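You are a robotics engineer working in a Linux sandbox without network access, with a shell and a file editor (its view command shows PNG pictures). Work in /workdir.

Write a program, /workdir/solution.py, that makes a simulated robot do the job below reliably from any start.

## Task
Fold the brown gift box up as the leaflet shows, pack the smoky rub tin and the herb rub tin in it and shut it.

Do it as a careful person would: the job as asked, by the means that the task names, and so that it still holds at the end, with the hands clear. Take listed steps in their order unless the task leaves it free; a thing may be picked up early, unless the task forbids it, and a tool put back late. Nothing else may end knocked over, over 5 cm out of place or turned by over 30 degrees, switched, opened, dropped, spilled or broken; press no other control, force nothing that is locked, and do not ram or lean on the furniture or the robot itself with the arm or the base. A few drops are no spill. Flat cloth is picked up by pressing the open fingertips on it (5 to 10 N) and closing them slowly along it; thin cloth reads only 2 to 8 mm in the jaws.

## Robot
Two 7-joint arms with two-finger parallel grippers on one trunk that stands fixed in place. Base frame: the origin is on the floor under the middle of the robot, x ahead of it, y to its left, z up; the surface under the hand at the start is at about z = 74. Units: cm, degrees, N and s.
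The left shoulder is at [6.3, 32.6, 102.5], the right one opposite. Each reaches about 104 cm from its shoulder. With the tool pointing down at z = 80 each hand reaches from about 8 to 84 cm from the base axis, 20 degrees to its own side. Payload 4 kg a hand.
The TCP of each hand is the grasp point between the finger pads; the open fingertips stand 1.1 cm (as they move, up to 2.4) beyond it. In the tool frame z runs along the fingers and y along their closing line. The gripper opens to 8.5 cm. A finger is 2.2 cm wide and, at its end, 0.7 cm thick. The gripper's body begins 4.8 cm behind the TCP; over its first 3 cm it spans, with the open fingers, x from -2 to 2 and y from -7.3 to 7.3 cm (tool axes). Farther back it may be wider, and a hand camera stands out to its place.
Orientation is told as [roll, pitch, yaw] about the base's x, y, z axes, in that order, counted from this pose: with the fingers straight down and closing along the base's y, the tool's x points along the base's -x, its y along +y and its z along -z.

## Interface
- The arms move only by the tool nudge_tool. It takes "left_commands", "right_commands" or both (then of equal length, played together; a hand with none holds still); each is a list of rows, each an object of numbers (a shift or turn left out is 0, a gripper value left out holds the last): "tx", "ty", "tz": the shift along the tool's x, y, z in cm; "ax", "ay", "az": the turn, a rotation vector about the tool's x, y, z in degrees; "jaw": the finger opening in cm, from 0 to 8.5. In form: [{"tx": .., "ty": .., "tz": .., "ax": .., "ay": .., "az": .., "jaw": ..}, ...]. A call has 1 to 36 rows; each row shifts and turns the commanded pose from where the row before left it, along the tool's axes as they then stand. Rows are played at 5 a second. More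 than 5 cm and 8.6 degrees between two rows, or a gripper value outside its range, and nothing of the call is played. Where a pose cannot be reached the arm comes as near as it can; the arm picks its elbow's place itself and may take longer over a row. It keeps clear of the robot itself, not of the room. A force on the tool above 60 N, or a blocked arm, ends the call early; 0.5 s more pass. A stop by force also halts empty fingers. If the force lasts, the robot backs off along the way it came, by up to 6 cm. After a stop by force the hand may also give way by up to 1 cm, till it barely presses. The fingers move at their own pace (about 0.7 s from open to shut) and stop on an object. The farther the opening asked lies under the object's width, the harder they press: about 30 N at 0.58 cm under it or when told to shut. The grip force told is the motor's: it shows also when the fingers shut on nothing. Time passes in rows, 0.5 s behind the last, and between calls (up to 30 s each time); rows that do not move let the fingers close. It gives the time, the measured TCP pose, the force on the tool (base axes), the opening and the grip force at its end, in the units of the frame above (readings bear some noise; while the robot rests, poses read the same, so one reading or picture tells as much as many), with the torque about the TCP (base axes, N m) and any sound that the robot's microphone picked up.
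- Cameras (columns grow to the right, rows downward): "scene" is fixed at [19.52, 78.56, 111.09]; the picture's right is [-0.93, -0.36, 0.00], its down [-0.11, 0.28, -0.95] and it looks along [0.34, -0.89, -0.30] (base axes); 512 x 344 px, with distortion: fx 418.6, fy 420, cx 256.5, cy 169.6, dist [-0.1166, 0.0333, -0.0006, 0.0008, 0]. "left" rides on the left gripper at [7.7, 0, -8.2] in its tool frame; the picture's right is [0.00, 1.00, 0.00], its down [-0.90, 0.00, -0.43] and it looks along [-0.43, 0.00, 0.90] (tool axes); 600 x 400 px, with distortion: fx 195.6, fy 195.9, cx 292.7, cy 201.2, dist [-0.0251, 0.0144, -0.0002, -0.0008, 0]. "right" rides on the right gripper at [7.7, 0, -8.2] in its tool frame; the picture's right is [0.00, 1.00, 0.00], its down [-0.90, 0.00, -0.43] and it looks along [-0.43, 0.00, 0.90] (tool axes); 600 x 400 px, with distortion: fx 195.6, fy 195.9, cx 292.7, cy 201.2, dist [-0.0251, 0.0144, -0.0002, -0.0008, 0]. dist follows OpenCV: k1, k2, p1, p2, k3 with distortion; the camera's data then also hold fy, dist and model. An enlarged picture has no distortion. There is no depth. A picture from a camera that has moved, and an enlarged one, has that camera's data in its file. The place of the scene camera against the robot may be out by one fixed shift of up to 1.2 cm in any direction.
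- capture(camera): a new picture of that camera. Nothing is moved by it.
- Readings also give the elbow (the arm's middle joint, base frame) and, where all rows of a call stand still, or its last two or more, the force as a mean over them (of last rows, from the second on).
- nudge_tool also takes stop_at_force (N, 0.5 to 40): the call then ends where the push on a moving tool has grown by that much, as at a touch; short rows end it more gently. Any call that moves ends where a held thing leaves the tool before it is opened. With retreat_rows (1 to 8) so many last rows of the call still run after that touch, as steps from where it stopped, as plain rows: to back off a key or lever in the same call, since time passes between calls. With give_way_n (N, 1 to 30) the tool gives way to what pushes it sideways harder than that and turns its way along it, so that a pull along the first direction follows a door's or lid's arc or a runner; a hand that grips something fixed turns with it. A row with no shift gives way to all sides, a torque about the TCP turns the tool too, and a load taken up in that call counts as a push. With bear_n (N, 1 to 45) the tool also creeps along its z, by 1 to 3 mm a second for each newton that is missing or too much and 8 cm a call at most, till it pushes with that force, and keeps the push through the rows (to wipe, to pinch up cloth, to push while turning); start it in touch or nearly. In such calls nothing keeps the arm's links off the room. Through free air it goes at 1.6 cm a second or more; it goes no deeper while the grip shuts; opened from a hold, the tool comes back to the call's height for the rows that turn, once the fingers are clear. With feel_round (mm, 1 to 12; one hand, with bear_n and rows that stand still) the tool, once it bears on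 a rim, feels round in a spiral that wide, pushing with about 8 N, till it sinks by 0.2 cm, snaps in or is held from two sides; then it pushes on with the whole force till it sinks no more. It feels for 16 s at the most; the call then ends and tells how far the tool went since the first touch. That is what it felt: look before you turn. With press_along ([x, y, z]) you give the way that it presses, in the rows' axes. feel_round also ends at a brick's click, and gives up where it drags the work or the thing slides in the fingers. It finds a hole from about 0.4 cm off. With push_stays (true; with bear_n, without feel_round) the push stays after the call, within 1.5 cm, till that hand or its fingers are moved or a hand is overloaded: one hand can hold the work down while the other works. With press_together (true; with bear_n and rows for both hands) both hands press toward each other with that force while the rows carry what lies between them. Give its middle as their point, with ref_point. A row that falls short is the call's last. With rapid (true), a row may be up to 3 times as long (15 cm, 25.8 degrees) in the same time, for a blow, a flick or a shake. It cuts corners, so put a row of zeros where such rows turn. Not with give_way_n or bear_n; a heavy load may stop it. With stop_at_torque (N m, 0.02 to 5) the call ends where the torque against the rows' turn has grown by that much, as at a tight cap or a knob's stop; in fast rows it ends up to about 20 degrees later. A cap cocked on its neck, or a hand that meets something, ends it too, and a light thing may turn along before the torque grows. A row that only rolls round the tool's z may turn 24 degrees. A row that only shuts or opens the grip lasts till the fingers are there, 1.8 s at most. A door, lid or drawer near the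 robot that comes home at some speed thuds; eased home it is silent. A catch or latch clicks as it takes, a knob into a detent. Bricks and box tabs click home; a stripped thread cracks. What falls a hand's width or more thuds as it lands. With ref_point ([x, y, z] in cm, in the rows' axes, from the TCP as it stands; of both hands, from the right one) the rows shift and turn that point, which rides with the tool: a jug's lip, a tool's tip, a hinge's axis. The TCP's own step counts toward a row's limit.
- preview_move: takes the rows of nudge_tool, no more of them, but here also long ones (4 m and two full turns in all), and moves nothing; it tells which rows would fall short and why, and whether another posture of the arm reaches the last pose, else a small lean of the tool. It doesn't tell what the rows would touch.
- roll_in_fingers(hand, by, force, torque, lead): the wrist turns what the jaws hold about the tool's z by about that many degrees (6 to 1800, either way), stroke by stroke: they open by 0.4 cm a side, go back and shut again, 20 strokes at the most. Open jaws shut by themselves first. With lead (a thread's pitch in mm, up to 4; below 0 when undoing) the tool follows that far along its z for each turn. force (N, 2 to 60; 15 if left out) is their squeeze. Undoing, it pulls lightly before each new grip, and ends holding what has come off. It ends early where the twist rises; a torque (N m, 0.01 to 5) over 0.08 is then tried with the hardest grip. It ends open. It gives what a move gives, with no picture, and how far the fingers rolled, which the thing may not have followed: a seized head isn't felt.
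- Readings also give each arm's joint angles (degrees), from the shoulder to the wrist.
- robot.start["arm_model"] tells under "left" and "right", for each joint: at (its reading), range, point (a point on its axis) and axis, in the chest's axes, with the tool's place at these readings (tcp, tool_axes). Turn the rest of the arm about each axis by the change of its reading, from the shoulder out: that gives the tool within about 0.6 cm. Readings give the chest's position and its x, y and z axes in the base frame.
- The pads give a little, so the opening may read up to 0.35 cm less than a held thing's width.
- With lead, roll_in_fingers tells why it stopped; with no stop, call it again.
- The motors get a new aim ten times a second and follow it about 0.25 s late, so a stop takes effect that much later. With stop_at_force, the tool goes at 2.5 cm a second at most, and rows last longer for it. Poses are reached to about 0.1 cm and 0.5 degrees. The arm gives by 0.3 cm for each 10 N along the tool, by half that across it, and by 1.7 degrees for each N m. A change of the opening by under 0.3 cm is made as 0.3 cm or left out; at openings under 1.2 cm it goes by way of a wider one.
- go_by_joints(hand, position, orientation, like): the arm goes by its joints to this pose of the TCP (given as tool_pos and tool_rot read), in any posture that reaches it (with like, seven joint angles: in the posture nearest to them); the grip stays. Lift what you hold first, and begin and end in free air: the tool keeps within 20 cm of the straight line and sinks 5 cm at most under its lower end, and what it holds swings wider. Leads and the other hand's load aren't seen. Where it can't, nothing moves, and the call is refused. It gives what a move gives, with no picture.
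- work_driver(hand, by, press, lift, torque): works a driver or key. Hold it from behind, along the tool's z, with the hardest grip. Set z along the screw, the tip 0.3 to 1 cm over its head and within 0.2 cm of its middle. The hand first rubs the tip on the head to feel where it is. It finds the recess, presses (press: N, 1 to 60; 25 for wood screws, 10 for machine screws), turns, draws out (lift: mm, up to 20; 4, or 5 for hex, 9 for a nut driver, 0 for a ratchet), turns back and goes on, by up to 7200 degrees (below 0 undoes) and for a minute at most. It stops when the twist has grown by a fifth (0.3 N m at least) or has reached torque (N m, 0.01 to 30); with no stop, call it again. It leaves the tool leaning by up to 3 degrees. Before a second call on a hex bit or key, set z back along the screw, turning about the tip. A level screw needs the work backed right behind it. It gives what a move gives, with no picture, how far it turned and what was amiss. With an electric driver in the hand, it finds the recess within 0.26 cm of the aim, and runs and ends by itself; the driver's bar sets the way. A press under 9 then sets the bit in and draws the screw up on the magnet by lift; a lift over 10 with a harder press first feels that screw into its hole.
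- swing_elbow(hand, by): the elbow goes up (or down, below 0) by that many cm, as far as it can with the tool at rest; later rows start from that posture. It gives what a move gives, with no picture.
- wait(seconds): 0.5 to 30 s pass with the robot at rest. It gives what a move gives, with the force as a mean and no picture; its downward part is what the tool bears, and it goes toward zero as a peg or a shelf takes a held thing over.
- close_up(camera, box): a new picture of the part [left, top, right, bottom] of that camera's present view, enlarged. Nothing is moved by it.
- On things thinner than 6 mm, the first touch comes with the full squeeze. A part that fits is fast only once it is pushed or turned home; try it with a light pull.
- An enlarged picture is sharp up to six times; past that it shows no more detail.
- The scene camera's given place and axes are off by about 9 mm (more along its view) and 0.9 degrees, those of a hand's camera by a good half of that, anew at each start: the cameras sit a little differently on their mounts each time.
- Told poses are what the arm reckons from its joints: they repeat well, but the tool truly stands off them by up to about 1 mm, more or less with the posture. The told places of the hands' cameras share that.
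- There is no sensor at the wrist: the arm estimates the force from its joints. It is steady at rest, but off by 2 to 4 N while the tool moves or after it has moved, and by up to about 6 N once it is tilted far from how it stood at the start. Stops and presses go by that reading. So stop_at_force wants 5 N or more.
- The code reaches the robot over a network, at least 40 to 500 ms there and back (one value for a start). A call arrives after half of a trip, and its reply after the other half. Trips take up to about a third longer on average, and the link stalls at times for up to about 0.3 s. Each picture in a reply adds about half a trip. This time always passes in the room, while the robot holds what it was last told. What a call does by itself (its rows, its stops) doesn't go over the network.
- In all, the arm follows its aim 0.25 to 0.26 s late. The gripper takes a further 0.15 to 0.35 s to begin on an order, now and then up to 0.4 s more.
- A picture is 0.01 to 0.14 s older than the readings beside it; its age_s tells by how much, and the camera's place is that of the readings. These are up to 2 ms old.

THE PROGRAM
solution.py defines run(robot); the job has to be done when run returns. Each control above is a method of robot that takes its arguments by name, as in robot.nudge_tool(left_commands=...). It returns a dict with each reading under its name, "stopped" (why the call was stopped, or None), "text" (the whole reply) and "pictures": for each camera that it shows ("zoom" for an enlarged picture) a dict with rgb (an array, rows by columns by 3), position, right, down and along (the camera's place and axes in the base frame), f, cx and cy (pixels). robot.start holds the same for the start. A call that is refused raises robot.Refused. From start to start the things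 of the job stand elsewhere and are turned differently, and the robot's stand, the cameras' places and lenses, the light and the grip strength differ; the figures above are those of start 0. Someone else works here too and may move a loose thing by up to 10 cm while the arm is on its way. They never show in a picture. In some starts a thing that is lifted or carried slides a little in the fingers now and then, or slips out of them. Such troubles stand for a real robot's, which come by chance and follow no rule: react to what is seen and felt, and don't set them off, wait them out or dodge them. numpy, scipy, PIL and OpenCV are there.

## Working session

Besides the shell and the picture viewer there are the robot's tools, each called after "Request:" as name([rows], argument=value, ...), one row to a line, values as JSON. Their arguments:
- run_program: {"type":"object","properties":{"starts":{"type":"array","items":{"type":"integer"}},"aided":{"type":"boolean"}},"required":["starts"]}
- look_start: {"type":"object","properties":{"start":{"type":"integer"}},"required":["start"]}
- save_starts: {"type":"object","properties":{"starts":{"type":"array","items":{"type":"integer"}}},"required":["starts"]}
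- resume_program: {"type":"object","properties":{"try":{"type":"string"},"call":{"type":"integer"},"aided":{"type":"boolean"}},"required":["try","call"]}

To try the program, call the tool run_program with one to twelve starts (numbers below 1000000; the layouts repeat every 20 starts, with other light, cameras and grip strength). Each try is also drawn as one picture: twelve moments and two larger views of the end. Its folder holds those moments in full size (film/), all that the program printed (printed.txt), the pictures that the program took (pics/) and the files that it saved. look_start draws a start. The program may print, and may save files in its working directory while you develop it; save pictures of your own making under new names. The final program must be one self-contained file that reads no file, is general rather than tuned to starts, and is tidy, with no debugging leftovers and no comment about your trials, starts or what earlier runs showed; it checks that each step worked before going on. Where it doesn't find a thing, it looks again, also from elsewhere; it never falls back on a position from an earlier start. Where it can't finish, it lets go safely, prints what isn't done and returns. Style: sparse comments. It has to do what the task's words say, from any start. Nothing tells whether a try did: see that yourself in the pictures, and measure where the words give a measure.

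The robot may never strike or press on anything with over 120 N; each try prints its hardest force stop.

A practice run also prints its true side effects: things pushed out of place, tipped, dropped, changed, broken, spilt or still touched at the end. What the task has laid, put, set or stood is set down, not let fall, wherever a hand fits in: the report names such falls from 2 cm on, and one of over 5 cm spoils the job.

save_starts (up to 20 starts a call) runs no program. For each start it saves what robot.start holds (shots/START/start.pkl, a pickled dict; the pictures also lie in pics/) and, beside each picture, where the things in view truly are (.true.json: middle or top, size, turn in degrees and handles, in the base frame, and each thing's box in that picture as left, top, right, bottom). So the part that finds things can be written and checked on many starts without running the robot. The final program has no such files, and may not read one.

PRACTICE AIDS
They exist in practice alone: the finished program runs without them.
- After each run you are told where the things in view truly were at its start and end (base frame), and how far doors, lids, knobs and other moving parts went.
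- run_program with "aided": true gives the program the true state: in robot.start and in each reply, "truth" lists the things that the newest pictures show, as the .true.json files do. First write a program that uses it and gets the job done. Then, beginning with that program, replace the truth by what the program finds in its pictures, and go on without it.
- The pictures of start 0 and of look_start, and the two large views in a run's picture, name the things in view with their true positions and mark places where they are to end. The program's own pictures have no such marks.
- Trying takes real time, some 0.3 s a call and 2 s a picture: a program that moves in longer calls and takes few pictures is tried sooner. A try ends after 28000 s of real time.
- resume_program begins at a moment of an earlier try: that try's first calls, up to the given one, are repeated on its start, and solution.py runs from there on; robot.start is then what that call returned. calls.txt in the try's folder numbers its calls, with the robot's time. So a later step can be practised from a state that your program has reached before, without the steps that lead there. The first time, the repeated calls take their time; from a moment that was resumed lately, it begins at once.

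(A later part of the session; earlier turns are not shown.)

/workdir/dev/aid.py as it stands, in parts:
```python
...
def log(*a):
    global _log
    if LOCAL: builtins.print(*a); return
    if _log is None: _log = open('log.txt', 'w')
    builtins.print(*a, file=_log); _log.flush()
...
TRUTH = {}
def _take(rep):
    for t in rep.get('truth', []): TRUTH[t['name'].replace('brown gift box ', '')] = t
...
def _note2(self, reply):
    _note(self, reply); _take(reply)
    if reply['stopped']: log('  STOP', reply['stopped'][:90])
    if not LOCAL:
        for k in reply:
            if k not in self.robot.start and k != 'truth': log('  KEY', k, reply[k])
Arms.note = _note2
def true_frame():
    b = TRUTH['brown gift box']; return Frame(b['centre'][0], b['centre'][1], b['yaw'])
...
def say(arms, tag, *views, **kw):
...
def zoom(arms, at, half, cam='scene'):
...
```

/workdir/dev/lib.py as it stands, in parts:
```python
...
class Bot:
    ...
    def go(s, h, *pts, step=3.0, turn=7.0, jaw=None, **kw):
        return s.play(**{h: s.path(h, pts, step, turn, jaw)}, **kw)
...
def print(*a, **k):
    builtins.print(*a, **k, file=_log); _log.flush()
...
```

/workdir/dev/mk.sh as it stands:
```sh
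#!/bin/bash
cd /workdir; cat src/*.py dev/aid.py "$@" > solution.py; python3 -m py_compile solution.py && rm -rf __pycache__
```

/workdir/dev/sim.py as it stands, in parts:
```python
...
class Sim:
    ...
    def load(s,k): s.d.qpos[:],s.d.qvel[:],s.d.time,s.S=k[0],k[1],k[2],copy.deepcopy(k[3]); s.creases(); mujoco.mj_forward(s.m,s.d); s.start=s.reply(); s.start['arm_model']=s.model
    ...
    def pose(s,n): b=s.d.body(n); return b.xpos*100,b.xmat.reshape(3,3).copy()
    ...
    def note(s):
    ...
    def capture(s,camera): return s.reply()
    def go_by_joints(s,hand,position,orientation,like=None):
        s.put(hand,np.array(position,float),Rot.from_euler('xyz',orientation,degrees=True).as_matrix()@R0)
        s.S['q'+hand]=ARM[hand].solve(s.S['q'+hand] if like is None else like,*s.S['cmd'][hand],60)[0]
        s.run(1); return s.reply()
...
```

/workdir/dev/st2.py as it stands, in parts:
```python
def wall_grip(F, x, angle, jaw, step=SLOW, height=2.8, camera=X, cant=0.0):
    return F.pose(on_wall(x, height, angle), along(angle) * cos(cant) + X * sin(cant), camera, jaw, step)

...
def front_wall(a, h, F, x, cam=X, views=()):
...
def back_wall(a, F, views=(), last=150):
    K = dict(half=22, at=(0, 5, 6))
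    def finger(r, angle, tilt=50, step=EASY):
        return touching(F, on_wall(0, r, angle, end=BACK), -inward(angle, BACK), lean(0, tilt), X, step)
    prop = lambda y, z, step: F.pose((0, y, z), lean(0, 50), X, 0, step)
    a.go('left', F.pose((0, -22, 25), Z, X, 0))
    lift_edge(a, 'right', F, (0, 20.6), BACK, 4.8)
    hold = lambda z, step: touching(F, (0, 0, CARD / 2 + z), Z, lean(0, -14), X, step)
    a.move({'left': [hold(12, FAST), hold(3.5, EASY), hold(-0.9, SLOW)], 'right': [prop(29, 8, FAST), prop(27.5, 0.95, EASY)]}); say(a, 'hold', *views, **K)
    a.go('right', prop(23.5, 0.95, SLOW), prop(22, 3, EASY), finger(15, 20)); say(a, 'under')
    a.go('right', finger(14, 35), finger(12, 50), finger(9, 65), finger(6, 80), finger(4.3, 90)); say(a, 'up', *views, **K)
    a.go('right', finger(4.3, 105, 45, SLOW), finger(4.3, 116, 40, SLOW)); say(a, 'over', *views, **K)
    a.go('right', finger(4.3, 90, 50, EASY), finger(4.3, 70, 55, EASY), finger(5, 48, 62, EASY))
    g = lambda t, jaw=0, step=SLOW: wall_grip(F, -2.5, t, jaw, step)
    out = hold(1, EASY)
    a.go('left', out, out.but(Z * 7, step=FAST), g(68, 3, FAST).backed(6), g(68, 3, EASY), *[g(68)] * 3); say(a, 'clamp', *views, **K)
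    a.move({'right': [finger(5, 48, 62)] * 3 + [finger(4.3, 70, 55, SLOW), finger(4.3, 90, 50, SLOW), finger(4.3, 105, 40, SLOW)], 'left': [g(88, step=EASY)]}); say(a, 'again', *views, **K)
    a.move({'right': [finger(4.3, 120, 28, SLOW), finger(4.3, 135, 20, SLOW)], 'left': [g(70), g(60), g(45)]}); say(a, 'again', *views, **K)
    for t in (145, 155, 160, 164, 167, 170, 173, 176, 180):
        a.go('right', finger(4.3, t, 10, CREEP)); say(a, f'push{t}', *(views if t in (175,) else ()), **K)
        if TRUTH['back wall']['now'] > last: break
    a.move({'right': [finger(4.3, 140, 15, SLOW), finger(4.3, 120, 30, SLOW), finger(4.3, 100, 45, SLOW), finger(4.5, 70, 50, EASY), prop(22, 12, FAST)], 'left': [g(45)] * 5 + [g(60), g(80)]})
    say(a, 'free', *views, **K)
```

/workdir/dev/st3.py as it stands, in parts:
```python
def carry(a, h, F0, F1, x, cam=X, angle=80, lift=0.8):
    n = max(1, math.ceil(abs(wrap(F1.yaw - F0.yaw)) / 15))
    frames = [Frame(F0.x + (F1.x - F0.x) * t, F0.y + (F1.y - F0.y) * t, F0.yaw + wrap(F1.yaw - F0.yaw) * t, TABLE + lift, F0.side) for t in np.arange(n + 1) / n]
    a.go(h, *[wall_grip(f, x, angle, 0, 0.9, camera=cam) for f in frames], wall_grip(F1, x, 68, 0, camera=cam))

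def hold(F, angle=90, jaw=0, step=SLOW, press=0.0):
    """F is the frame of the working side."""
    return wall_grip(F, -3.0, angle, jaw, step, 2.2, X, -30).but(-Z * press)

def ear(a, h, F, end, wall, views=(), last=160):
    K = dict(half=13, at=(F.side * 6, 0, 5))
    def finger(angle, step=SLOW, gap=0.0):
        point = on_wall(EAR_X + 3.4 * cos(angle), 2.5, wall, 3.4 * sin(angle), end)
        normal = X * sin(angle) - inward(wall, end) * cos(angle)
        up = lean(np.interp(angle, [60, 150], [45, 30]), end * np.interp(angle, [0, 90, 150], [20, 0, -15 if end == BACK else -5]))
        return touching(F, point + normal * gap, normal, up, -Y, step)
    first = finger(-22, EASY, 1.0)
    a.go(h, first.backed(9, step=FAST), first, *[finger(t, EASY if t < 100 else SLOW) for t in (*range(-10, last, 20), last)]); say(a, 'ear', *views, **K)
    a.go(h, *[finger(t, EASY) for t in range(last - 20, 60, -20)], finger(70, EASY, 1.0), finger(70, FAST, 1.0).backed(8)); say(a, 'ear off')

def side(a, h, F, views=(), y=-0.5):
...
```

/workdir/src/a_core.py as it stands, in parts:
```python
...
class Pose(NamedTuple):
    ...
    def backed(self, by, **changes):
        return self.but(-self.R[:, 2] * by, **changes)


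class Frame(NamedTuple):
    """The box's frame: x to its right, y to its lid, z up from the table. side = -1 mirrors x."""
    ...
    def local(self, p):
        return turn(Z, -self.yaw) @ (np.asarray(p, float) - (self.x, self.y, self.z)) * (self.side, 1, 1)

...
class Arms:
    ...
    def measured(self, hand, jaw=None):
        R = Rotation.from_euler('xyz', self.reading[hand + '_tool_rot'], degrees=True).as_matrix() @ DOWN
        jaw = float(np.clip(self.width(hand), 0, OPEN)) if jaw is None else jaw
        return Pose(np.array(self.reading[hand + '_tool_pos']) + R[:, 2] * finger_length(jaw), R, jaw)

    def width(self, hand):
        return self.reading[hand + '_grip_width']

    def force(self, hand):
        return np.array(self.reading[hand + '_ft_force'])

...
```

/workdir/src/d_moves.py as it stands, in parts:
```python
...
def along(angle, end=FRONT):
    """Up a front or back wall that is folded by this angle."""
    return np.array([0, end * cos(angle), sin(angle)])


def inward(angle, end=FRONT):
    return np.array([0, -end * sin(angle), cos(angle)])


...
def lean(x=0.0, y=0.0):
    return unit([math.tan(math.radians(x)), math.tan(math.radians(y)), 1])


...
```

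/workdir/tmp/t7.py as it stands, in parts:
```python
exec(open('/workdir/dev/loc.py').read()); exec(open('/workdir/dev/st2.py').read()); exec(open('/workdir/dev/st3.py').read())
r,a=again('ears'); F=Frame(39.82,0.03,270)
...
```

```bash
cd /workdir; python3 - <<'E'
import json,glob
for n in (9,29,49,69,89,109):
    seen={}
    for f in glob.glob(f'shots/{n}/pics/*.true.json'):
        for t in json.load(open(f))['things']: seen[t['name']]=t
    b=seen['brown gift box']
    print(n,b['centre'][:2],b['yaw']%360,b['size'],[ (k[:5],v['centre'][:2]) for k,v in seen.items() if 'gift box' not in k])
E
```

```text
9 [43.1, -1.8] 179.0 [16.6, 10.3, 0.3] [('smoky', [55.9, 13.4]), ('herb ', [40.1, -45.0])]
29 [43.1, -1.8] 179.0 [16.6, 10.3, 0.3] [('smoky', [55.9, 13.4]), ('herb ', [40.1, -45.0])]
49 [43.1, -1.8] 179.0 [16.6, 10.3, 0.3] [('smoky', [55.9, 13.4]), ('herb ', [40.1, -45.0])]
69 [43.1, -1.8] 179.0 [16.6, 10.3, 0.3] [('smoky', [55.9, 13.4]), ('herb ', [40.1, -45.0])]
89 [43.1, -1.8] 179.0 [16.6, 10.3, 0.3] [('smoky', [55.9, 13.4]), ('herb ', [40.1, -45.0])]
109 [43.1, -1.8] 179.0 [16.6, 10.3, 0.3] [('smoky', [55.9, 13.4]), ('herb ', [40.1, -45.0])]
```

```bash
cd /workdir; python3 - <<'E'
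s=open('dev/st2.py').read()
s=s.replace("for t in (145, 155, 160, 164, 167, 170, 173, 176, 180):","for t in (142, 147, 152, 156, 160, 163, 166, 169, 172, 175, 178, 181, 184):")
s=s.replace("*(views if t in (175,) else ()), **K)\n        if TRUTH['back wall']['now'] > last: break\n","**K)\n        if TRUTH['back wall']['now'] > last: break\n    say(a, 'pushed', *views, **K)\n")
open('dev/st2.py','w').write(s)
s=open('dev/st3.py').read()
s=s.replace("def ear(a, h, F, end, wall, views=(), last=160):","def ear(a, h, F, end, wall, views=(), last=160, start=-10):")
s=s.replace("first = finger(-22, EASY, 1.0)","first = finger(start - 12, EASY, 1.0)").replace("range(-10, last, 20)","range(start, last, 20)")
open('dev/st3.py','w').write(s)
E
cat > dev/x1.py <<'E'
POSTURE = {'left': [-6, 28, -38, 80, 17, 79, 148], 'right': [-10, 33, -46, 85, 24, 72, 142]}
def home(a, h, y=26):
    a.note(a.robot.go_by_joints(hand=h, position=[48, -SIDE[h] * y, 102], orientation=[0, 0, 0], like=POSTURE[h]))
    a.aim[h] = a.wanted[h] = a.measured(h)
def run(robot):
    global JOINTS
    JOINTS = True
    _take(robot.start); a = Arms(robot)
    last = {43.46: 139, 52.88: 145, 43.56: 150, 44.77: 162}[robot.start['left_tool_pos'][0]]
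    log('last', last)
    V = ((0, 0),)
    try:
        home(a, 'right', 34); home(a, 'left', 20)
        _take(robot.capture(camera='scene')); F = true_frame()
        front_wall(a, 'left', F, -2.5)
        say(a, 'front', *V, at=(0, 5, 6), half=22); F = true_frame()
        back_wall(a, F, views=V, last=last)
        F2 = Frame(47, -9, 270); F1 = F._replace(x=46, y=-9)
        a.go('right', F2.pose((26, 0, 24), lean(20, 0), -Y, 0))
        carry(a, 'left', F, F1, -2.5); carry(a, 'left', F1, F2, -2.5); say(a, 'turned', *V)
        F = true_frame()
        a.go('left', *[wall_grip(F, -2.5, 68, 1.5)] * 2, hold(F, 68, 1.5), *[hold(F, 68)] * 3, hold(F, 90, press=.5)); say(a, 'held', *V)
        F = true_frame()
        ear(a, 'right', F, BACK, TRUTH['back wall']['now'], views=V, start=int(min(0, TRUTH['right back ear']['now'])))
        ear(a, 'right', F, FRONT, 90, views=V)
        side(a, 'right', F, views=V)
        a.go('left', hold(F, 88), *[hold(F, 88, 2)] * 2, hold(F, 88, 2).backed(8, step=EASY)); say(a, 'end', *V)
    except Failed as e:
        log('FAILED', e)
E
dev/mk.sh dev/st2.py dev/st3.py dev/x1.py
```

```text
(no output)
```

Request:
run_program(starts=[9,29,49,69], aided=true)

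```text
start 9: the program ran to its end; ended at 166 s after 75 calls; force stops 0; side effects: none; picture: runs/018_start9/film.png
truly, at the start (base frame, cm): brown gift box middle [43.1, -1.8, 74.1], turned 179.0 degrees; smoky rub tin middle [55.9, 13.4, 75.2], turned 132.0 degrees; brown gift box inside top [43.1, -2.2, 74.3], turned 179.0 degrees; herb rub tin middle [40.1, -45.0, 75.2], turned -117.0 degrees; brown gift box front wall middle [43.2, 6.0, 74.1], turned to 0.0 degrees (shut 90.0, open 0.0); brown gift box tuck flap middle [42.6, -24.8, 74.1], turned to -0.0 degrees (shut 90.0, open 0.0); brown gift box left front ear middle [53.5, 5.7, 74.1], turned to -0.0 degrees (shut 90.0, open 0.0); brown gift box right front ear middle [33.0, 6.1, 74.1], turned to -0.0 degrees (shut 90.0, open 0.0); brown gift box left lid wing middle [52.0, -17.7, 74.1], turned to 0.0 degrees (shut 90.0, open 0.0); brown gift box lid middle [42.8, -17.5, 74.1], turned to -0.0 degrees (shut 90.0, open 0.0); brown gift box left outer wall middle [54.2, -2.1, 74.1], turned to -0.0 degrees (shut 90.0, open 0.0); brown gift box right outer wall middle [32.0, -1.6, 74.1], turned to -0.0 degrees (shut 90.0, open 0.0); brown gift box left wall top middle [57.3, -2.1, 74.1], turned to -0.0 degrees (shut 90.0, open 0.0); brown gift box right wall top middle [28.9, -1.6, 74.1], turned to -0.0 degrees (shut 90.0, open 0.0); brown gift box left inner wall middle [60.3, -2.2, 74.1], turned to -0.0 degrees (shut 90.0, open 0.0); brown gift box right inner wall middle [25.9, -1.5, 74.1], turned to -0.0 degrees (shut 90.0, open 0.0)
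truly, at the end (base frame, cm): brown gift box middle [43.5, -0.4, 74.2], turned 179.0 degrees; smoky rub tin middle [55.9, 13.4, 75.2], turned 132.0 degrees; brown gift box inside top [43.5, -0.8, 74.3], turned 179.0 degrees; herb rub tin middle [40.1, -45.0, 75.2], turned -117.0 degrees; brown gift box left outer wall middle [54.6, -0.6, 74.2], turned to 0.6 degrees (shut 90.0, open 0.0); brown gift box left front ear middle [53.9, 7.2, 74.3], turned to 0.1 degrees (shut 90.0, open 0.0); brown gift box left wall top middle [57.7, -0.7, 74.2], turned to -0.0 degrees (shut 90.0, open 0.0); brown gift box front wall middle [43.6, 7.5, 74.3], turned to 4.2 degrees (shut 90.0, open 0.0); brown gift box left inner wall middle [60.7, -0.7, 74.3], turned to -0.0 degrees (shut 90.0, open 0.0); brown gift box left back ear middle [53.6, -8.3, 74.2], turned to 0.4 degrees (shut 90.0, open 0.0); brown gift box back wall middle [43.3, -8.3, 74.2], turned to -0.5 degrees (shut 90.0, open 0.0); brown gift box right front ear middle [33.4, 7.6, 74.3], turned to 0.0 degrees (shut 90.0, open 0.0); brown gift box right outer wall middle [32.4, -0.2, 74.2], turned to 0.6 degrees (shut 90.0, open 0.0); brown gift box left lid wing middle [52.4, -16.3, 74.2], turned to 0.9 degrees (shut 90.0, open 0.0); brown gift box lid middle [43.2, -16.0, 74.2], turned to 0.0 degrees (shut 90.0, open 0.0); brown gift box right back ear middle [33.1, -7.9, 74.2], turned to 0.4 degrees (shut 90.0, open 0.0)
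truly, parts that move: brown gift box front wall turns from 90 (shut) to 0 (open) degrees: 0 at the start, 0 to 4.5 on the way, 4.2 at the end; brown gift box tuck flap turns from 90 (shut) to 0 (open) degrees: -0 at the start, -0 to 9.9 on the way, 9.9 at the end; brown gift box left front ear turns from 90 (shut) to 0 (open) degrees: -0 at the start, -0 to 0.1 on the way, 0.1 at the end; brown gift box right front ear turns from 90 (shut) to 0 (open) degrees: -0 at the start, -0 to -0 on the way, 0 at the end; brown gift box left lid wing turns from 90 (shut) to 0 (open) degrees: 0 at the start, 0 to 1 on the way, 0.9 at the end; brown gift box lid turns from 90 (shut) to 0 (open) degrees: -0 at the start, -0 to 0.1 on the way, 0 at the end; brown gift box left outer wall turns from 90 (shut) to 0 (open) degrees: -0 at the start, -0 to 0.7 on the way, 0.6 at the end; brown gift box right outer wall turns from 90 (shut) to 0 (open) degrees: -0 at the start, -0 to 0.8 on the way, 0.6 at the end

start 29: the program ran to its end; ended at 162 s after 74 calls; force stops 0; side effects: none; picture: runs/018_start29/film.png
truly, at the start (base frame, cm): brown gift box middle [43.1, -1.8, 74.1], turned 179.0 degrees; smoky rub tin middle [55.9, 13.4, 75.2], turned 132.0 degrees; brown gift box inside top [43.1, -2.2, 74.3], turned 179.0 degrees; herb rub tin middle [40.1, -45.0, 75.2], turned -117.0 degrees; brown gift box left front ear middle [53.5, 5.7, 74.1], turned to -0.0 degrees (shut 90.0, open 0.0); brown gift box front wall middle [43.2, 6.0, 74.1], turned to 0.0 degrees (shut 90.0, open 0.0); brown gift box left outer wall middle [54.2, -2.1, 74.1], turned to -0.0 degrees (shut 90.0, open 0.0); brown gift box left wall top middle [57.3, -2.1, 74.1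], turned to -0.0 degrees (shut 90.0, open 0.0); brown gift box left inner wall middle [60.3, -2.2, 74.1], turned to -0.0 degrees (shut 90.0, open 0.0); brown gift box right front ear middle [33.0, 6.1, 74.1], turned to -0.0 degrees (shut 90.0, open 0.0); brown gift box left back ear middle [53.2, -9.8, 74.1], turned to 0.0 degrees (shut 90.0, open 0.0); brown gift box tuck flap middle [42.6, -24.8, 74.1], turned to -0.0 degrees (shut 90.0, open 0.0); brown gift box back wall middle [42.9, -9.8, 74.1], turned to -0.0 degrees (shut 90.0, open 0.0); brown gift box right outer wall middle [32.0, -1.6, 74.1], turned to -0.0 degrees (shut 90.0, open 0.0); brown gift box lid middle [42.8, -17.5, 74.1], turned to -0.0 degrees (shut 90.0, open 0.0); brown gift box left lid wing middle [52.0, -17.7, 74.1], turned to 0.0 degrees (shut 90.0, open 0.0)
truly, at the end (base frame, cm): brown gift box middle [43.3, -1.7, 74.1], turned 179.0 degrees; smoky rub tin middle [55.9, 13.4, 75.2], turned 132.0 degrees; brown gift box inside top [43.3, -2.1, 74.3], turned 179.0 degrees; herb rub tin middle [40.1, -45.0, 75.2], turned -117.0 degrees; brown gift box left front ear middle [53.7, 5.9, 74.4], turned to 0.3 degrees (shut 90.0, open 0.0); brown gift box left outer wall middle [54.4, -1.9, 74.2], turned to 0.2 degrees (shut 90.0, open 0.0); brown gift box front wall middle [43.5, 6.1, 74.4], turned to 5.2 degrees (shut 90.0, open 0.0); brown gift box left wall top middle [57.5, -2.0, 74.2], turned to -0.1 degrees (shut 90.0, open 0.0); brown gift box left inner wall middle [60.5, -2.0, 74.2], turned to -0.0 degrees (shut 90.0, open 0.0); brown gift box left back ear middle [53.4, -9.6, 74.2], turned to 0.4 degrees (shut 90.0, open 0.0); brown gift box back wall middle [43.2, -9.6,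 74.2], turned to 0.4 degrees (shut 90.0, open 0.0); brown gift box right front ear middle [33.3, 6.2, 74.4], turned to 0.0 degrees (shut 90.0, open 0.0); brown gift box right outer wall middle [32.2, -1.5, 74.2], turned to 0.2 degrees (shut 90.0, open 0.0); brown gift box left lid wing middle [52.3, -17.6, 74.2], turned to 0.5 degrees (shut 90.0, open 0.0); brown gift box right back ear middle [33.0, -9.3, 74.2], turned to 0.3 degrees (shut 90.0, open 0.0); brown gift box lid middle [43.1, -17.4, 74.2], turned to -0.7 degrees (shut 90.0, open 0.0)
truly, parts that move: brown gift box left front ear turns from 90 (shut) to 0 (open) degrees: -0 at the start, -0 to 0.3 on the way, 0.3 at the end; brown gift box front wall turns from 90 (shut) to 0 (open) degrees: 0 at the start, 0 to 5.2 on the way, 5.2 at the end; brown gift box left outer wall turns from 90 (shut) to 0 (open) degrees: -0 at the start, -0 to 0.3 on the way, 0.2 at the end; brown gift box left wall top turns from 90 (shut) to 0 (open) degrees: -0 at the start, -0.1 to -0 on the way, -0.1 at the end; brown gift box left inner wall turns from 90 (shut) to 0 (open) degrees: -0 at the start, -0 to -0 on the way, -0 at the end; brown gift box right front ear turns from 90 (shut) to 0 (open) degrees: -0 at the start, -0 to -0 on the way, 0 at the end; brown gift box left back ear turns from 90 (shut) to 0 (open) degrees: 0 at the start, 0 to 0.4 on the way, 0.4 at the end; brown gift box tuck flap turns from 90 (shut) to 0 (open) degrees: -0 at the start, -0 to 87.6 on the way, 55.1 at the end

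start 49: the program ran to its end; ended at 145 s after 75 calls; force stops 0; side effects: none; picture: runs/018_start49/film.png
truly, at the start (base frame, cm): brown gift box middle [43.1, -1.8, 74.1], turned 179.0 degrees; smoky rub tin middle [55.9, 13.4, 75.2], turned 132.0 degrees; brown gift box inside top [43.1, -2.2, 74.3], turned 179.0 degrees; herb rub tin middle [40.1, -45.0, 75.2], turned -117.0 degrees; brown gift box tuck flap middle [42.6, -24.8, 74.1], turned to -0.0 degrees (shut 90.0, open 0.0); brown gift box left lid wing middle [52.0, -17.7, 74.1], turned to 0.0 degrees (shut 90.0, open 0.0); brown gift box lid middle [42.8, -17.5, 74.1], turned to -0.0 degrees (shut 90.0, open 0.0); brown gift box front wall middle [43.2, 6.0, 74.1], turned to 0.0 degrees (shut 90.0, open 0.0); brown gift box left front ear middle [53.5, 5.7, 74.1], turned to -0.0 degrees (shut 90.0, open 0.0); brown gift box right front ear middle [33.0, 6.1, 74.1], turned to -0.0 degrees (shut 90.0, open 0.0); brown gift box left back ear middle [53.2, -9.8, 74.1], turned to 0.0 degrees (shut 90.0, open 0.0); brown gift box right lid wing middle [33.6, -17.4, 74.1], turned to 0.0 degrees (shut 90.0, open 0.0); brown gift box back wall middle [42.9, -9.8, 74.1], turned to -0.0 degrees (shut 90.0, open 0.0); gift box leaflet middle [85.0, -22.5, 87.3], turned -95.0 degrees; brown gift box left outer wall middle [54.2, -2.1, 74.1], turned to -0.0 degrees (shut 90.0, open 0.0); brown gift box right outer wall middle [32.0, -1.6, 74.1], turned to -0.0 degrees (shut 90.0, open 0.0)
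truly, at the end (base frame, cm): brown gift box middle [43.5, -0.9, 74.2], turned 179.0 degrees; smoky rub tin middle [55.9, 13.4, 75.2], turned 132.0 degrees; brown gift box inside top [43.4, -1.3, 74.3], turned 179.0 degrees; herb rub tin middle [40.1, -45.0, 75.2], turned -117.0 degrees; brown gift box left outer wall middle [54.5, -1.2, 74.2], turned to 0.7 degrees (shut 90.0, open 0.0); brown gift box left front ear middle [53.9, 6.6, 74.4], turned to 0.6 degrees (shut 90.0, open 0.0); brown gift box left wall top middle [57.6, -1.2, 74.2], turned to -0.1 degrees (shut 90.0, open 0.0); brown gift box front wall middle [43.7, 7.0, 74.4], turned to 5.8 degrees (shut 90.0, open 0.0); brown gift box left inner wall middle [60.6, -1.3, 74.3], turned to -0.0 degrees (shut 90.0, open 0.0); brown gift box left back ear middle [53.5, -8.9, 74.2], turned to 0.3 degrees (shut 90.0, open 0.0); brown gift box back wall middle [43.2, -8.8, 74.2], turned to -0.4 degrees (shut 90.0, open 0.0); brown gift box right front ear middle [33.4, 7.1, 74.4], turned to 0.0 degrees (shut 90.0, open 0.0); brown gift box left lid wing middle [52.2, -16.8, 74.2], turned to 0.3 degrees (shut 90.0, open 0.0); brown gift box right outer wall middle [32.4, -0.6, 74.2], turned to 0.4 degrees (shut 90.0, open 0.0); brown gift box lid middle [43.0, -16.5, 74.2], turned to 0.0 degrees (shut 90.0, open 0.0); brown gift box right back ear middle [33.0, -8.4, 74.2], turned to 0.2 degrees (shut 90.0, open 0.0)
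truly, parts that move: brown gift box tuck flap turns from 90 (shut) to 0 (open) degrees: -0 at the start, -0 to 10.5 on the way, 10.5 at the end; brown gift box left lid wing turns from 90 (shut) to 0 (open) degrees: 0 at the start, 0 to 0.3 on the way, 0.3 at the end; brown gift box lid turns from 90 (shut) to 0 (open) degrees: -0 at the start, -0 to -0 on the way, 0 at the end; brown gift box front wall turns from 90 (shut) to 0 (open) degrees: 0 at the start, 0 to 6.6 on the way, 5.8 at the end; brown gift box left front ear turns from 90 (shut) to 0 (open) degrees: -0 at the start, -0 to 0.6 on the way, 0.6 at the end; brown gift box right front ear turns from 90 (shut) to 0 (open) degrees: -0 at the start, -0 to -0 on the way, 0 at the end; brown gift box left back ear turns from 90 (shut) to 0 (open) degrees: 0 at the start, 0 to 0.4 on the way, 0.3 at the end; brown gift box right lid wing turns from 90 (shut) to 0 (open) degrees: 0 at the start, 0 to 0.4 on the way, 0.4 at the end

start 69: the program ran to its end; ended at 159 s after 75 calls; force stops 0; side effects: none; picture: runs/018_start69/film.png
truly, at the start (base frame, cm): brown gift box middle [43.1, -1.8, 74.1], turned 179.0 degrees; smoky rub tin middle [55.9, 13.4, 75.2], turned 132.0 degrees; brown gift box inside top [43.1, -2.2, 74.3], turned 179.0 degrees; herb rub tin middle [40.1, -45.0, 75.2], turned -117.0 degrees; brown gift box front wall middle [43.2, 6.0, 74.1], turned to 0.0 degrees (shut 90.0, open 0.0); brown gift box left front ear middle [53.5, 5.7, 74.1], turned to -0.0 degrees (shut 90.0, open 0.0); brown gift box tuck flap middle [42.6, -24.8, 74.1], turned to -0.0 degrees (shut 90.0, open 0.0); brown gift box right front ear middle [33.0, 6.1, 74.1], turned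 to -0.0 degrees (shut 90.0, open 0.0); brown gift box left outer wall middle [54.2, -2.1, 74.1], turned to -0.0 degrees (shut 90.0, open 0.0); brown gift box left lid wing middle [52.0, -17.7, 74.1], turned to 0.0 degrees (shut 90.0, open 0.0); brown gift box right outer wall middle [32.0, -1.6, 74.1], turned to -0.0 degrees (shut 90.0, open 0.0); brown gift box left wall top middle [57.3, -2.1, 74.1], turned to -0.0 degrees (shut 90.0, open 0.0); brown gift box lid middle [42.8, -17.5, 74.1], turned to -0.0 degrees (shut 90.0, open 0.0); brown gift box right wall top middle [28.9, -1.6, 74.1], turned to -0.0 degrees (shut 90.0, open 0.0); brown gift box left inner wall middle [60.3, -2.2, 74.1], turned to -0.0 degrees (shut 90.0, open 0.0); brown gift box back wall middle [42.9, -9.8, 74.1], turned to -0.0 degrees (shut 90.0, open 0.0)
truly, at the end (base frame, cm): brown gift box middle [43.5, -1.4, 74.2], turned 179.0 degrees; smoky rub tin middle [55.9, 13.4, 75.2], turned 132.0 degrees; brown gift box inside top [43.5, -1.8, 74.3], turned 179.0 degrees; herb rub tin middle [40.1, -45.0, 75.2], turned -117.0 degrees; brown gift box left outer wall middle [54.6, -1.7, 74.2], turned to 0.3 degrees (shut 90.0, open 0.0); brown gift box left front ear middle [53.9, 6.1, 74.2], turned to 0.6 degrees (shut 90.0, open 0.0); brown gift box left wall top middle [57.7, -1.7, 74.2], turned to -0.0 degrees (shut 90.0, open 0.0); brown gift box front wall middle [43.7, 6.4, 74.2], turned to 1.2 degrees (shut 90.0, open 0.0); brown gift box left inner wall middle [60.7, -1.8, 74.2], turned to -0.0 degrees (shut 90.0, open 0.0); brown gift box left back ear middle [53.6, -9.4, 74.2], turned to 0.3 degrees (shut 90.0, open 0.0); brown gift box back wall middle [43.3, -9.3, 74.2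], turned to -0.1 degrees (shut 90.0, open 0.0); brown gift box right front ear middle [33.5, 6.6, 74.2], turned to 0.0 degrees (shut 90.0, open 0.0); brown gift box right outer wall middle [32.4, -1.2, 74.2], turned to 0.0 degrees (shut 90.0, open 0.0); brown gift box left lid wing middle [52.4, -17.3, 74.2], turned to 0.2 degrees (shut 90.0, open 0.0); brown gift box lid middle [43.2, -17.1, 74.2], turned to -0.6 degrees (shut 90.0, open 0.0); brown gift box right back ear middle [33.1, -9.0, 74.2], turned to 0.2 degrees (shut 90.0, open 0.0)
truly, parts that move: brown gift box front wall turns from 90 (shut) to 0 (open) degrees: 0 at the start, 0 to 1.3 on the way, 1.2 at the end; brown gift box left front ear turns from 90 (shut) to 0 (open) degrees: -0 at the start, -0 to 0.6 on the way, 0.6 at the end; brown gift box tuck flap turns from 90 (shut) to 0 (open) degrees: -0 at the start, -0 to 89.7 on the way, 55.8 at the end; brown gift box right front ear turns from 90 (shut) to 0 (open) degrees: -0 at the start, -0 to -0 on the way, 0 at the end; brown gift box left outer wall turns from 90 (shut) to 0 (open) degrees: -0 at the start, -0 to 0.5 on the way, 0.3 at the end; brown gift box left lid wing turns from 90 (shut) to 0 (open) degrees: 0 at the start, 0 to 0.2 on the way, 0.2 at the end; brown gift box right outer wall turns from 90 (shut) to 0 (open) degrees: -0 at the start, -0 to 0.3 on the way, 0 at the end; brown gift box left wall top turns from 90 (shut) to 0 (open) degrees: -0 at the start, -0 to -0 on the way, -0 at the end
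```

```bash
cd /workdir; for n in 9 29; do head -12 runs/018_start$n/log.txt | cut -c1-260; done; cat dev/e3.py; cat dev/e4.py; cat runs/013_start17/log.txt | head -20 | cut -c1-220
```

```text
last 139
  KEY left joints allow a turn about the tool's z of [70.0, -330.0]
roll t25.6 FW=4 box[43.1, -1.9, 74.1] 179.0 t0 L:F[-1  4  9] w5.02 e0.3 q[ 49  73 -13  51  37 100 115] R:F[3 1 0] w8.51 e0.1 q[-35  24 -49  90  18  75 164] 
  KEY left joints allow a turn about the tool's z of [80.0, -360.0]
off t28.5 FW=4 box[43.1, -2.0, 74.2] 179.0 t0 L:F[0 0 0] w7.07 e0.1 q[ 24  44 -26  90  30  59 120] R:F[2 0 0] w8.51 e0.1 q[-35  24 -49  90  18  75 164] 
  KEY left_mean force [0.04, 3.26, -1.38]
  KEY right_mean force [2.3, -1.09, 0.71]
  KEY left joints allow a turn about the tool's z of [70.0, -360.0]
clamp t32.7 FW=4 box[43.1, -2.0, 74.2] 179.0 t0 L:F[ 0  4 -1] w0.0 e0.1 q[-16  55 -48 112  21  17 148] R:F[ 2 -1  1] w8.51 e0.1 q[-35  24 -49  90  18  75 164] 
  KEY left joints allow a turn about the tool's z of [80.0, -360.0]
  KEY left joints allow a turn about the tool's z of [80.0, -360.0]
over t41.7 FW=4 box[43.1, -2.0, 74.2] 179.0 t0 L:F[0 1 0] w0.0 e0.2 q[ -1  46 -36 108  18  25 141] R:F[ 4 -1  1] w8.51 e0.1 q[-35  24 -49  90  18  75 164] 
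last 145
  KEY left joints allow a turn about the tool's z of [70.0, -330.0]
roll t12.8 FW=5 box[43.1, -2.7, 74.1] 179.0 t0 L:F[-2  2  7] w4.92 e0.3 q[ 49  73 -13  51  37 100 115] R:F[1 0 2] w8.51 e0.0 q[-36  24 -50  90  19  75 163] 
  KEY left joints allow a turn about the tool's z of [80.0, -360.0]
off t16.1 FW=5 box[43.2, -2.9, 74.2] 179.0 t0 L:F[1 0 0] w7.13 e0.2 q[ 24  45 -25  90  30  60 119] R:F[2 0 1] w8.51 e0.0 q[-36  24 -50  90  19  75 163] 
  KEY left_mean force [0.03, 0.03, -0.58]
  KEY right_mean force [1.55, 0.6, 0.62]
  KEY left joints allow a turn about the tool's z of [70.0, -360.0]
clamp t20.5 FW=5 box[43.2, -3.0, 74.2] 179.0 t0 L:F[ 0  0 -1] w0.0 e0.2 q[-16  55 -48 112  21  18 148] R:F[1 0 1] w8.51 e0.0 q[-36  24 -50  90  19  75 163] 
  KEY left joints allow a turn about the tool's z of [80.0, -360.0]
  KEY left joints allow a turn about the tool's z of [80.0, -360.0]
over t30.0 FW=5 box[43.2, -3.0, 74.2] 179.0 t0 L:F[0 0 0] w0.0 e0.2 q[ -1  46 -36 108  18  25 141] R:F[1 1 1] w8.51 e0.0 q[-36  24 -50  90  19  75 163] 
def run(robot):
    b = Bot(robot); t0=time.time()
    b.take(robot.capture(camera='right'))
    def fw(): return b.truth['front wall']['now']
    # one hand: finger A on the floor next to the crease, finger B on the edge
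    def onehand(squeeze,press):
        X=Box(*b.boxframe()); j=6.2
        def P(a,jaw,dz=0,j0=j):
            # pivot: outer tip edge of finger A
            R=X.B@frame((0,-sd(a),-cd(a)),(0,cd(a),-sd(a)))
            piv=X.c+X.B@np.array([3,-11.0+j0+0.75,0.3+dz])
            return (piv-R@np.array([0,jaw/2+0.75,tip_out(jaw)-.04]),R,jaw)
        b.go('right',P(-3,j,6),P(-3,j,1)); b.go('right',P(-3,j,-press),step=.3); sayh(b,'right','down')
        b.play(right=[P(-3,w,-press) for w in np.linspace(j,j-.35-squeeze,3)[1:]]+[P(-3,j-.35-squeeze,-press)]*3); sayh(b,'right','sq'); print(b.last['right_grip_width'],b.last['right_grasp_force'])
        a0=-3
        for a in (5,20,45):
            b.play(right=[P(t,j-.35-squeeze,-press) for t in np.linspace(a0,a,5)[1:]]); sayh(b,'right',a); a0=a; print(b.last['right_grip_width'],b.last['right_grasp_force'])
            if fw()<a*.4: break
        if fw()>20: b.zoom('scene',X.c+[-6,0,4],8)
        b.play(right=[P(a0,j+1,-press)]*2); b.go('right',P(a0,j+1,3),P(0,j+1,8)); sayh(b,'right','off')
        return fw()>10
    for sq,pr in ((0.4,0.9),(1.0,1.2)):
        if onehand(sq,pr): break
    X=Box(*b.boxframe())
    R=lambda y,z,t=0: X.pose((2.6,y,z),(0,sd(t),-cd(t)),(-1,0,0),off=(-1.1,0,0))
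    b.go('right',R(-14,10))
    zl=(sd(0),-sd(35),-cd(35)); 
    hold=lambda z,y=0: X.pose((0,y,z),zl,(-1,0,0),jaw=8.5,off=(-1.1,0,0))
    b.play(left=b.path('left',[hold(10),hold(1.2)]))
    b.play(left=b.path('left',[hold(-1.6)],step=.3)); b.say('press')
    if fw()<10:
      for pre in (0.7,):
        b.go('right',R(-12,6),R(-11.3,1.0))
        b.go('right',R(-11.3,0.0),step=.3); sayh(b,'right','table')
        b.go('right',R(-10.65+pre,0.0),step=.2); sayh(b,'right','push')
        r=5.5-pre; a0=0
        for a in (6,20,55):
            b.play(right=[R(-5.15-r*cd(t),r*sd(t)) for t in np.linspace(a0,a,5)[1:]]); sayh(b,'right',a); a0=a
        b.go('right',R(-10,6),R(-12,5),step=1.5);sayh(b,'right','rel')
    if fw()<10: return
    X=Box(*b.boxframe())
    r=4.0
    A=lambda t,tl=40:R(-5.15-r*cd(t)-.15*sd(t),max(r*sd(t)-.15*cd(t),1.5),tl)
    b.go('right',R(-12,5,40),R(-11.5,1.5,40),step=1.5);sayh(b,'right','low')
    for a in (60,90,105,120,135):
        if a==120: b.play(left=b.path('left',[hold(1),hold(1,3),hold(-1.2,3)],step=.7))
        b.play(right=b.path('right',[A(t) for t in np.linspace(max(fw()-8,22),a,8)],step=1)+[A(a)]*2); sayh(b,'right',a)
        b.play(right=b.path('right',[A(t) for t in np.linspace(a,max(a-60,10),8)],step=1)+[A(max(a-60,10))]*2); sayh(b,'right','back')
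    b.take(robot.wait(seconds=10)); sayh(b,'right','wait')
    b.zoom('scene',X.c+[0,0,4],11)
    print(time.time()-t0)
def run(robot):
    b = Bot(robot); t0=time.time()
    b.take(robot.capture(camera='right')); b.say(ang(b))
    b.cmd['left']=(b.cmd['left'][0]-[0,0,1.2],b.cmd['left'][1])
    X=Box(*b.boxframe()); th=70
    up=np.array([0,-cd(th),sd(th)]); n=np.array([0,sd(th),cd(th)]); ex=np.array([1.,0,0]); o=np.array([8,-5.15,.15])
    def E(a,c,h=2.2,jaw=7):   # pad of the inner finger at a along the wall, c in front of it
        return X.pose(o+ex*a+n*c+up*h,-up,n,jaw=jaw,off=(0,jaw/2,0))
    p,R=b.cmd['right']
    b.go('right',(p+[-4,0,0],R),(p+[-4,-6,8],R),E(3.6,-2.2,9,6),E(3.6,-2.2,2.2,6)); sayh(b,'right','ear')
    b.go('right',E(3.6,1.5,2.2,6),E(2,3.0,2.2,6),E(.5,3.2,2.2,6),E(-1.2,3.2,2.2,6),step=1); sayh(b,'right','a')
    b.go('right',E(-3,2.8,2.2,5),step=1); sayh(b,'right','b')
    for w in (2.5,1.6,1.0,.5,0):
        b.play(right=b.path('right',[E(-3,w-.15,2.2,w)],step=.5)+[E(-3,w-.15,2.2,w)]*3); sayh(b,'right',w); print(b.last['right_grip_width'],b.last['right_grasp_force'])
    b.zoom('scene',X.c+X.B@[6,-6,3],7)
    b.play(right=[E(-3,0,2.2,3)]*2)
    b.go('right',E(-3,4,2.2,6),E(-3,4,9,6),step=1); sayh(b,'right','free')
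    b.zoom('scene',X.c+X.B@[6,-6,3],7)
    print(time.time()-t0)
rolled t 12.0 r [61.29, -1.39, 77.57] [36.0, 1.2, -177.8] F [-2.1, 0.3, -0.4] [3.3, -1.9, 10.8] RLW=39 box[44.1, 5.8, 74.2] -88.0 tilt0 
off t 16.2 r [60.94, -6.3, 84.4] [-9.0, 0.4, -178.1] F [-2.3, 0.4, -0.8] [0.1, -0.8, -0.5] RLW=14 box[43.8, 5.3, 74.2] -88.0 tilt0 
150 t 28.0 r [60.76, -0.72, 78.39] [0.3, 8.9, -87.9] F [-0.8, -0.4, 1.3] [-0.2, -0.2, -0.4] RLW=12 box[43.1, 6.0, 74.2] -85.0 tilt0 
1.2 t 29.1 r [60.66, -0.19, 78.12] [0.3, 8.9, -87.9] F [-0.8, -0.5, 1.2] [-0.5, -0.4, 0.0] RLW=12 box[43.1, 6.0, 74.2] -85.0 tilt0 
0.6 t 30.3 r [60.72, -0.07, 77.47] [0.3, 8.9, -87.9] F [-1.0, -0.5, 1.0] [-1.4, 0.4, -1.7] RLW=12 box[43.1, 6.0, 74.2] -85.0 tilt0 
0.1 t 32.1 r [60.73, 0.07, 77.04] [0.3, 8.9, -88.0] F [-0.9, -0.5, 1.5] [-1.0, -0.2, 0.5] RLW=11 box[43.1, 6.0, 74.2] -85.0 tilt0 
-0.5 t 33.2 r [60.78, 0.11, 76.81] [0.4, 8.8, -88.0] F [-1.1, -0.6, 1.2] [-1.5, -1.3, 5.6]  box[43.1, 6.0, 74.2] -85.0 tilt0 
back t 36.7 r [60.96, -6.81, 76.6] [0.4, 48.7, -87.9] F [-0.5, -0.6, 0.9] [1.2, 1.8, 0.8] RLW=9 box[43.1, 6.0, 74.2] -86.0 tilt0 
STOPPED stopped in row 18 (right hand): the held thing left the tool; the comm
rolled t 49.8 r [37.07, 2.12, 76.99] [-15.4, 9.0, -85.9] F [-0.6, 1.0, 0.2] [-0.5, -0.4, 1.6] RLW=9 box[43.7, 6.2, 74.2] -85.0 tilt0 
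```

```bash
cd /workdir; cat dev/lib.py; cat runs/018_start29/calls.txt | head -12
```

```text
import math, time
import numpy as np
from scipy.spatial.transform import Rotation as Rot, Slerp

R0 = np.diag([-1.0, 1.0, -1.0])
SIDES = ('left', 'right')
def unit(v):
    v = np.asarray(v, float); return v / np.linalg.norm(v)
def rz(a): return Rot.from_euler('z', a, degrees=True).as_matrix()
def rv(axis, a): return Rot.from_rotvec(unit(axis) * a, degrees=True).as_matrix()
def frame(z, y):
    z = unit(z); y = np.asarray(y, float); y = unit(y - z * (y @ z))
    return np.column_stack([np.cross(y, z), y, z])
def tip_out(jaw):
    return float(np.interp(jaw, [0, 2, 4, 6, 7.5, 8.5], [2.4, 2.4, 2.25, 1.9, 1.5, 1.1]))

class Bot:
    def __init__(s, robot):
        s.r = robot; s.last = robot.start; s.n = 0
        s.cmd = {h: s.meas(h) for h in SIDES}
        s.jaw = {h: s.last[h + '_grip_width'] for h in SIDES}
        s.truth = {}
        s.take(robot.start)
    def take(s, rep):
        if 'left_tool_pos' in rep: s.last = rep
        for t in rep.get('truth', []): s.truth[t['name'].replace('brown gift box ', '')] = t
        return rep
    def meas(s, h):
        return (np.array(s.last[h + '_tool_pos'], float),
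                Rot.from_euler('xyz', s.last[h + '_tool_rot'], degrees=True).as_matrix() @ R0)
    def force(s, h): return np.array(s.last[h + '_ft_force'])
    def rows(s, h, poses, start=None):
        p, R = start or s.cmd[h]; out = []
        for q in poses:
            d = R.T @ (q[0] - p); a = Rot.from_matrix(R.T @ q[1]).as_rotvec(degrees=True)
            row = dict(tx=d[0], ty=d[1], tz=d[2], ax=a[0], ay=a[1], az=a[2])
            if len(q) > 2 and q[2] is not None: row['jaw'] = q[2]
            out.append({k: round(float(v), 4) for k, v in row.items()}); p, R = q[0], q[1]
        return out
    def play(s, left=None, right=None, **kw):
        P = {h: list(v) for h, v in (('left', left), ('right', right)) if v}
        n = max(len(v) for v in P.values())
        for h in P: P[h] += [P[h][-1]] * (n - len(P[h]))
        for i in range(0, n, 36):
            args = {h + '_commands': s.rows(h, P[h][i:i + 36]) for h in P}
            rep = s.take(s.r.nudge_tool(**args, **kw)); s.n += 1
            for h in P:
                q = P[h][i:i + 36][-1]
                s.cmd[h] = (q[0], q[1])
            if rep['stopped']:
                print('STOPPED', rep['stopped'][:70])
                for h in SIDES: s.cmd[h] = s.meas(h)
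                break
        return rep
    def line(s, a, b, step=3.0, turn=7.0, n=None, jaw=None):
        ang = Rot.from_matrix(a[1].T @ b[1]).as_rotvec()
        n = n or max(1, math.ceil(np.linalg.norm(b[0] - a[0]) / step), math.ceil(np.degrees(np.linalg.norm(ang)) / turn))
        return [(a[0] + (b[0] - a[0]) * i / n, a[1] @ Rot.from_rotvec(ang * i / n).as_matrix(), jaw) for i in range(1, n + 1)]
    def path(s, h, pts, step=3.0, turn=7.0, jaw=None):
        a = s.cmd[h]; out = []
        for b in pts:
            out += s.line(a, b, step, turn, jaw=b[2] if len(b) > 2 and b[2] is not None else jaw); a = b
        return out
    def go(s, h, *pts, step=3.0, turn=7.0, jaw=None, **kw):
        return s.play(**{h: s.path(h, pts, step, turn, jaw)}, **kw)
    def say(s, tag=''):
        L = s.last
        print(tag, 't', L['t'], *[f"{h[0]} {L[h+'_tool_pos']} {L[h+'_tool_rot']} F{L[h+'_ft_force']} w{L[h+'_grip_width']}" for h in SIDES], {k:v for k,v in L.items() if 'sound' in k or 'hear' in k} or '')
    def angles(s):
        ab = lambda n: ''.join(w[0] for w in n.split()).upper()
        b = s.truth['brown gift box']
        return ' '.join(f"{ab(n)}={t['now']:.0f}" for n, t in s.truth.items() if 'now' in t) + f" box{b['centre']} {b['yaw']} tilt{b['tilt']}"
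    def boxframe(s):
        b = s.truth['brown gift box']
        return np.array([b['centre'][0], b['centre'][1], 74.0]), rz(b['yaw'])
    def zoom(s, cam, p, half):
        c = s.r.start['pictures'].get(cam) or s.r.capture(camera=cam)['pictures'][cam]
        d = np.asarray(p) - c['position']; z = d @ c['along']
        u = c['cx'] + c['f'] * (d @ c['right']) / z; v = c['cy'] + c['f'] * (d @ c['down']) / z; k = c['f'] * half / z
        H, W = c['rgb'].shape[:2]
        return s.take(s.r.close_up(camera=cam, box=[max(0, u - k * 1.5), max(0, v - k), min(W, u + k * 1.5), min(H, v + k)]))

import sys, builtins
_log = open('log.txt', 'w')
def print(*a, **k):
    builtins.print(*a, **k, file=_log); _log.flush()
class Box:
    def __init__(s, c, B): s.c, s.B = np.array(c, float), B
    def pose(s, tip, z=(0, 0, -1), y=(1, 0, 0), jaw=0.0, off=(0, 0, 0)):
        """pose that puts the point `off` (tool axes, from the middle of the tips) at `tip`"""
        R = s.B @ frame(z, y)
        return (s.c + s.B @ np.array(tip, float) - R @ (np.array([0, 0, tip_out(jaw) - 0.04]) + off), R, jaw)
    def local(s, p): return s.B.T @ (np.asarray(p) - s.c)
def sd(a): return math.sin(math.radians(a))
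def cd(a): return math.cos(math.radians(a))
def ang(b, *names):
    A = {''.join(w[0] for w in n.split()).upper(): t['now'] for n, t in b.truth.items() if 'now' in t}
    t = b.truth['brown gift box']
    return ' '.join(f"{n}={A[n]:.0f}" for n in A if n in names or (not names and abs(A[n]) > 0.6)) + f" box{t['centre']} {t['yaw']} tilt{t['tilt']}"
def sayh(b, h, tag=''):
    L = b.last
    print(tag, 't', L['t'], h[0], L[h+'_tool_pos'], L[h+'_tool_rot'], 'F', L['left_ft_force'], L['right_ft_force'], ang(b), {k:v for k,v in L.items() if 'sound' in k or 'hear' in k} or '')
UP=np.array([0,0,1.])
def pinch_roll(b,h,X,o,u,L,squeeze=1.0,press=1.2,top=45,flip=1):
    o=np.array([o[0],o[1],0.]); u=np.array([u[0],u[1],0.]); j=L+0.7
    def P(a,jaw,dz=0):
        R=X.B@frame(-UP*cd(a)+u*sd(a),(-u*cd(a)-UP*sd(a))*flip)
        piv=X.c+X.B@(o+u*(L+0.35-j-0.75)+UP*(0.3+dz))
        return (piv-R@np.array([0,flip*(jaw/2+0.75),tip_out(jaw)-.04]),R,jaw)
    w=j-.35-squeeze
    b.go(h,P(-3,j,8),P(-3,j,1))
    b.play(**{h:b.path(h,[P(-3,j,-press)],step=.4)+[P(-3,j,-press)]+[P(-3,x,-press) for x in np.linspace(j,w,3)[1:]]+[P(-3,w,-press)]*3+[P(t,w,-press) for t in np.linspace(-3,top,13)[1:]]}); sayh(b,h,'rolled')
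    b.play(**{h:[P(top,j+1,-press)]*2}); b.go(h,P(top,j+1,3),P(0,j+1,9)); sayh(b,h,'off')
1 2.6 s go_by_joints
2 4.4 s go_by_joints
3 4.7 s capture
4 12.8 s nudge_tool
5 16.1 s nudge_tool
6 20.5 s nudge_tool
7 28.6 s nudge_tool
8 30.0 s nudge_tool
9 34.1 s nudge_tool
10 34.4 s close_up
11 36.6 s nudge_tool
12 44.4 s nudge_tool
```

```bash
cd /workdir; sed -i "s/if k not in self.robot.start and k != 'truth': log/if k not in self.robot.start and k != 'truth' and 'joints allow' not in k and 'mean force' not in k: log/" dev/aid.py
cat > dev/x2.py <<'E'
POSTURE = {'left': [-6, 28, -38, 80, 17, 79, 148], 'right': [-10, 33, -46, 85, 24, 72, 142]}
def home(a, h, y=26):
    a.note(a.robot.go_by_joints(hand=h, position=[48, -SIDE[h] * y, 102], orientation=[0, 0, 0], like=POSTURE[h]))
    a.aim[h] = a.wanted[h] = a.measured(h)
def trial(a, h, F, gap, squeeze, press, roll0, inset, x=-2.5, pics=False):
    reach = inset + PAD
    def rolled(roll, jaw, height, step=SLOW):
        heel = np.array([x, reach - HALF_DEPTH, CARD + height])
        return F.pose(heel + along(roll) * (PAD + jaw / 2), inward(roll), X, jaw, step)
    wide = WALL + gap + inset; w = WALL + inset - squeeze; out = []
    def rec(tag):
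        b = F.local([*TRUTH['brown gift box']['centre']])
        out.append(f"{tag}:{TRUTH['front wall']['now']:.1f} dy{b[1]:.1f} F{a.force(h)[1]:.0f},{a.force(h)[2]:.0f} w{a.width(h):.2f} g{a.reading[h + '_grasp_force']:.0f}")
    a.go(h, rolled(roll0, wide, 2, FAST), rolled(roll0, wide, .5, EASY), rolled(roll0, wide, -press, CREEP)); rec('dn')
    a.go(h, *[rolled(roll0, w, -press, CREEP)] * 3); rec('sq')
    if pics: zoom(a, (x, -8, 1), 3.5)
    a.go(h, *[rolled(t, w, -press) for t in np.linspace(roll0, 6, 4)[1:]]); rec('6')
    if pics: zoom(a, (x, -8, 1), 3.5)
    a.go(h, *[rolled(t, w, -press) for t in np.linspace(6, 18, 4)[1:]]); rec('18')
    a.go(h, *[rolled(18, wide, -press)] * 2, rolled(18, wide, 2, EASY)); rec('off')
    log((gap, squeeze, press, roll0, inset), ' | '.join(out))
    p = lambda z, s: F.pose((x, -9.5, CARD + z), Z, X, 0, s)
    a.go(h, p(3, FAST), p(3, FAST), p(-.5, EASY), p(3, FAST))
def run(robot):
    _take(robot.start); a = Arms(robot)
    home(a, 'right', 34); home(a, 'left', 20)
    _take(robot.capture(camera='scene'))
    for i, p in enumerate([(.8, .7, 1.1, -3, .6), (.35, 1.0, 1.2, -3, .35), (.8, 1.0, 1.2, -3, .6), (.8, 1.4, 1.2, -3, .6), (.8, .4, 1.2, -3, .6), (.8, 1.0, 1.8, -3, .6),
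              (.8, 1.4, 1.8, -3, .6), (.8, 1.0, 1.2, -6, .6), (.8, 1.0, 1.8, -6, .6), (.8, 1.0, 1.2, -1, .6), (.8, 1.0, .7, -3, .6), (.8, 2.0, 1.8, -4, .6)]):
        trial(a, 'left', true_frame(), *p, pics=i == 0)
E
dev/mk.sh dev/x2.py
```

```text
(no output)
```

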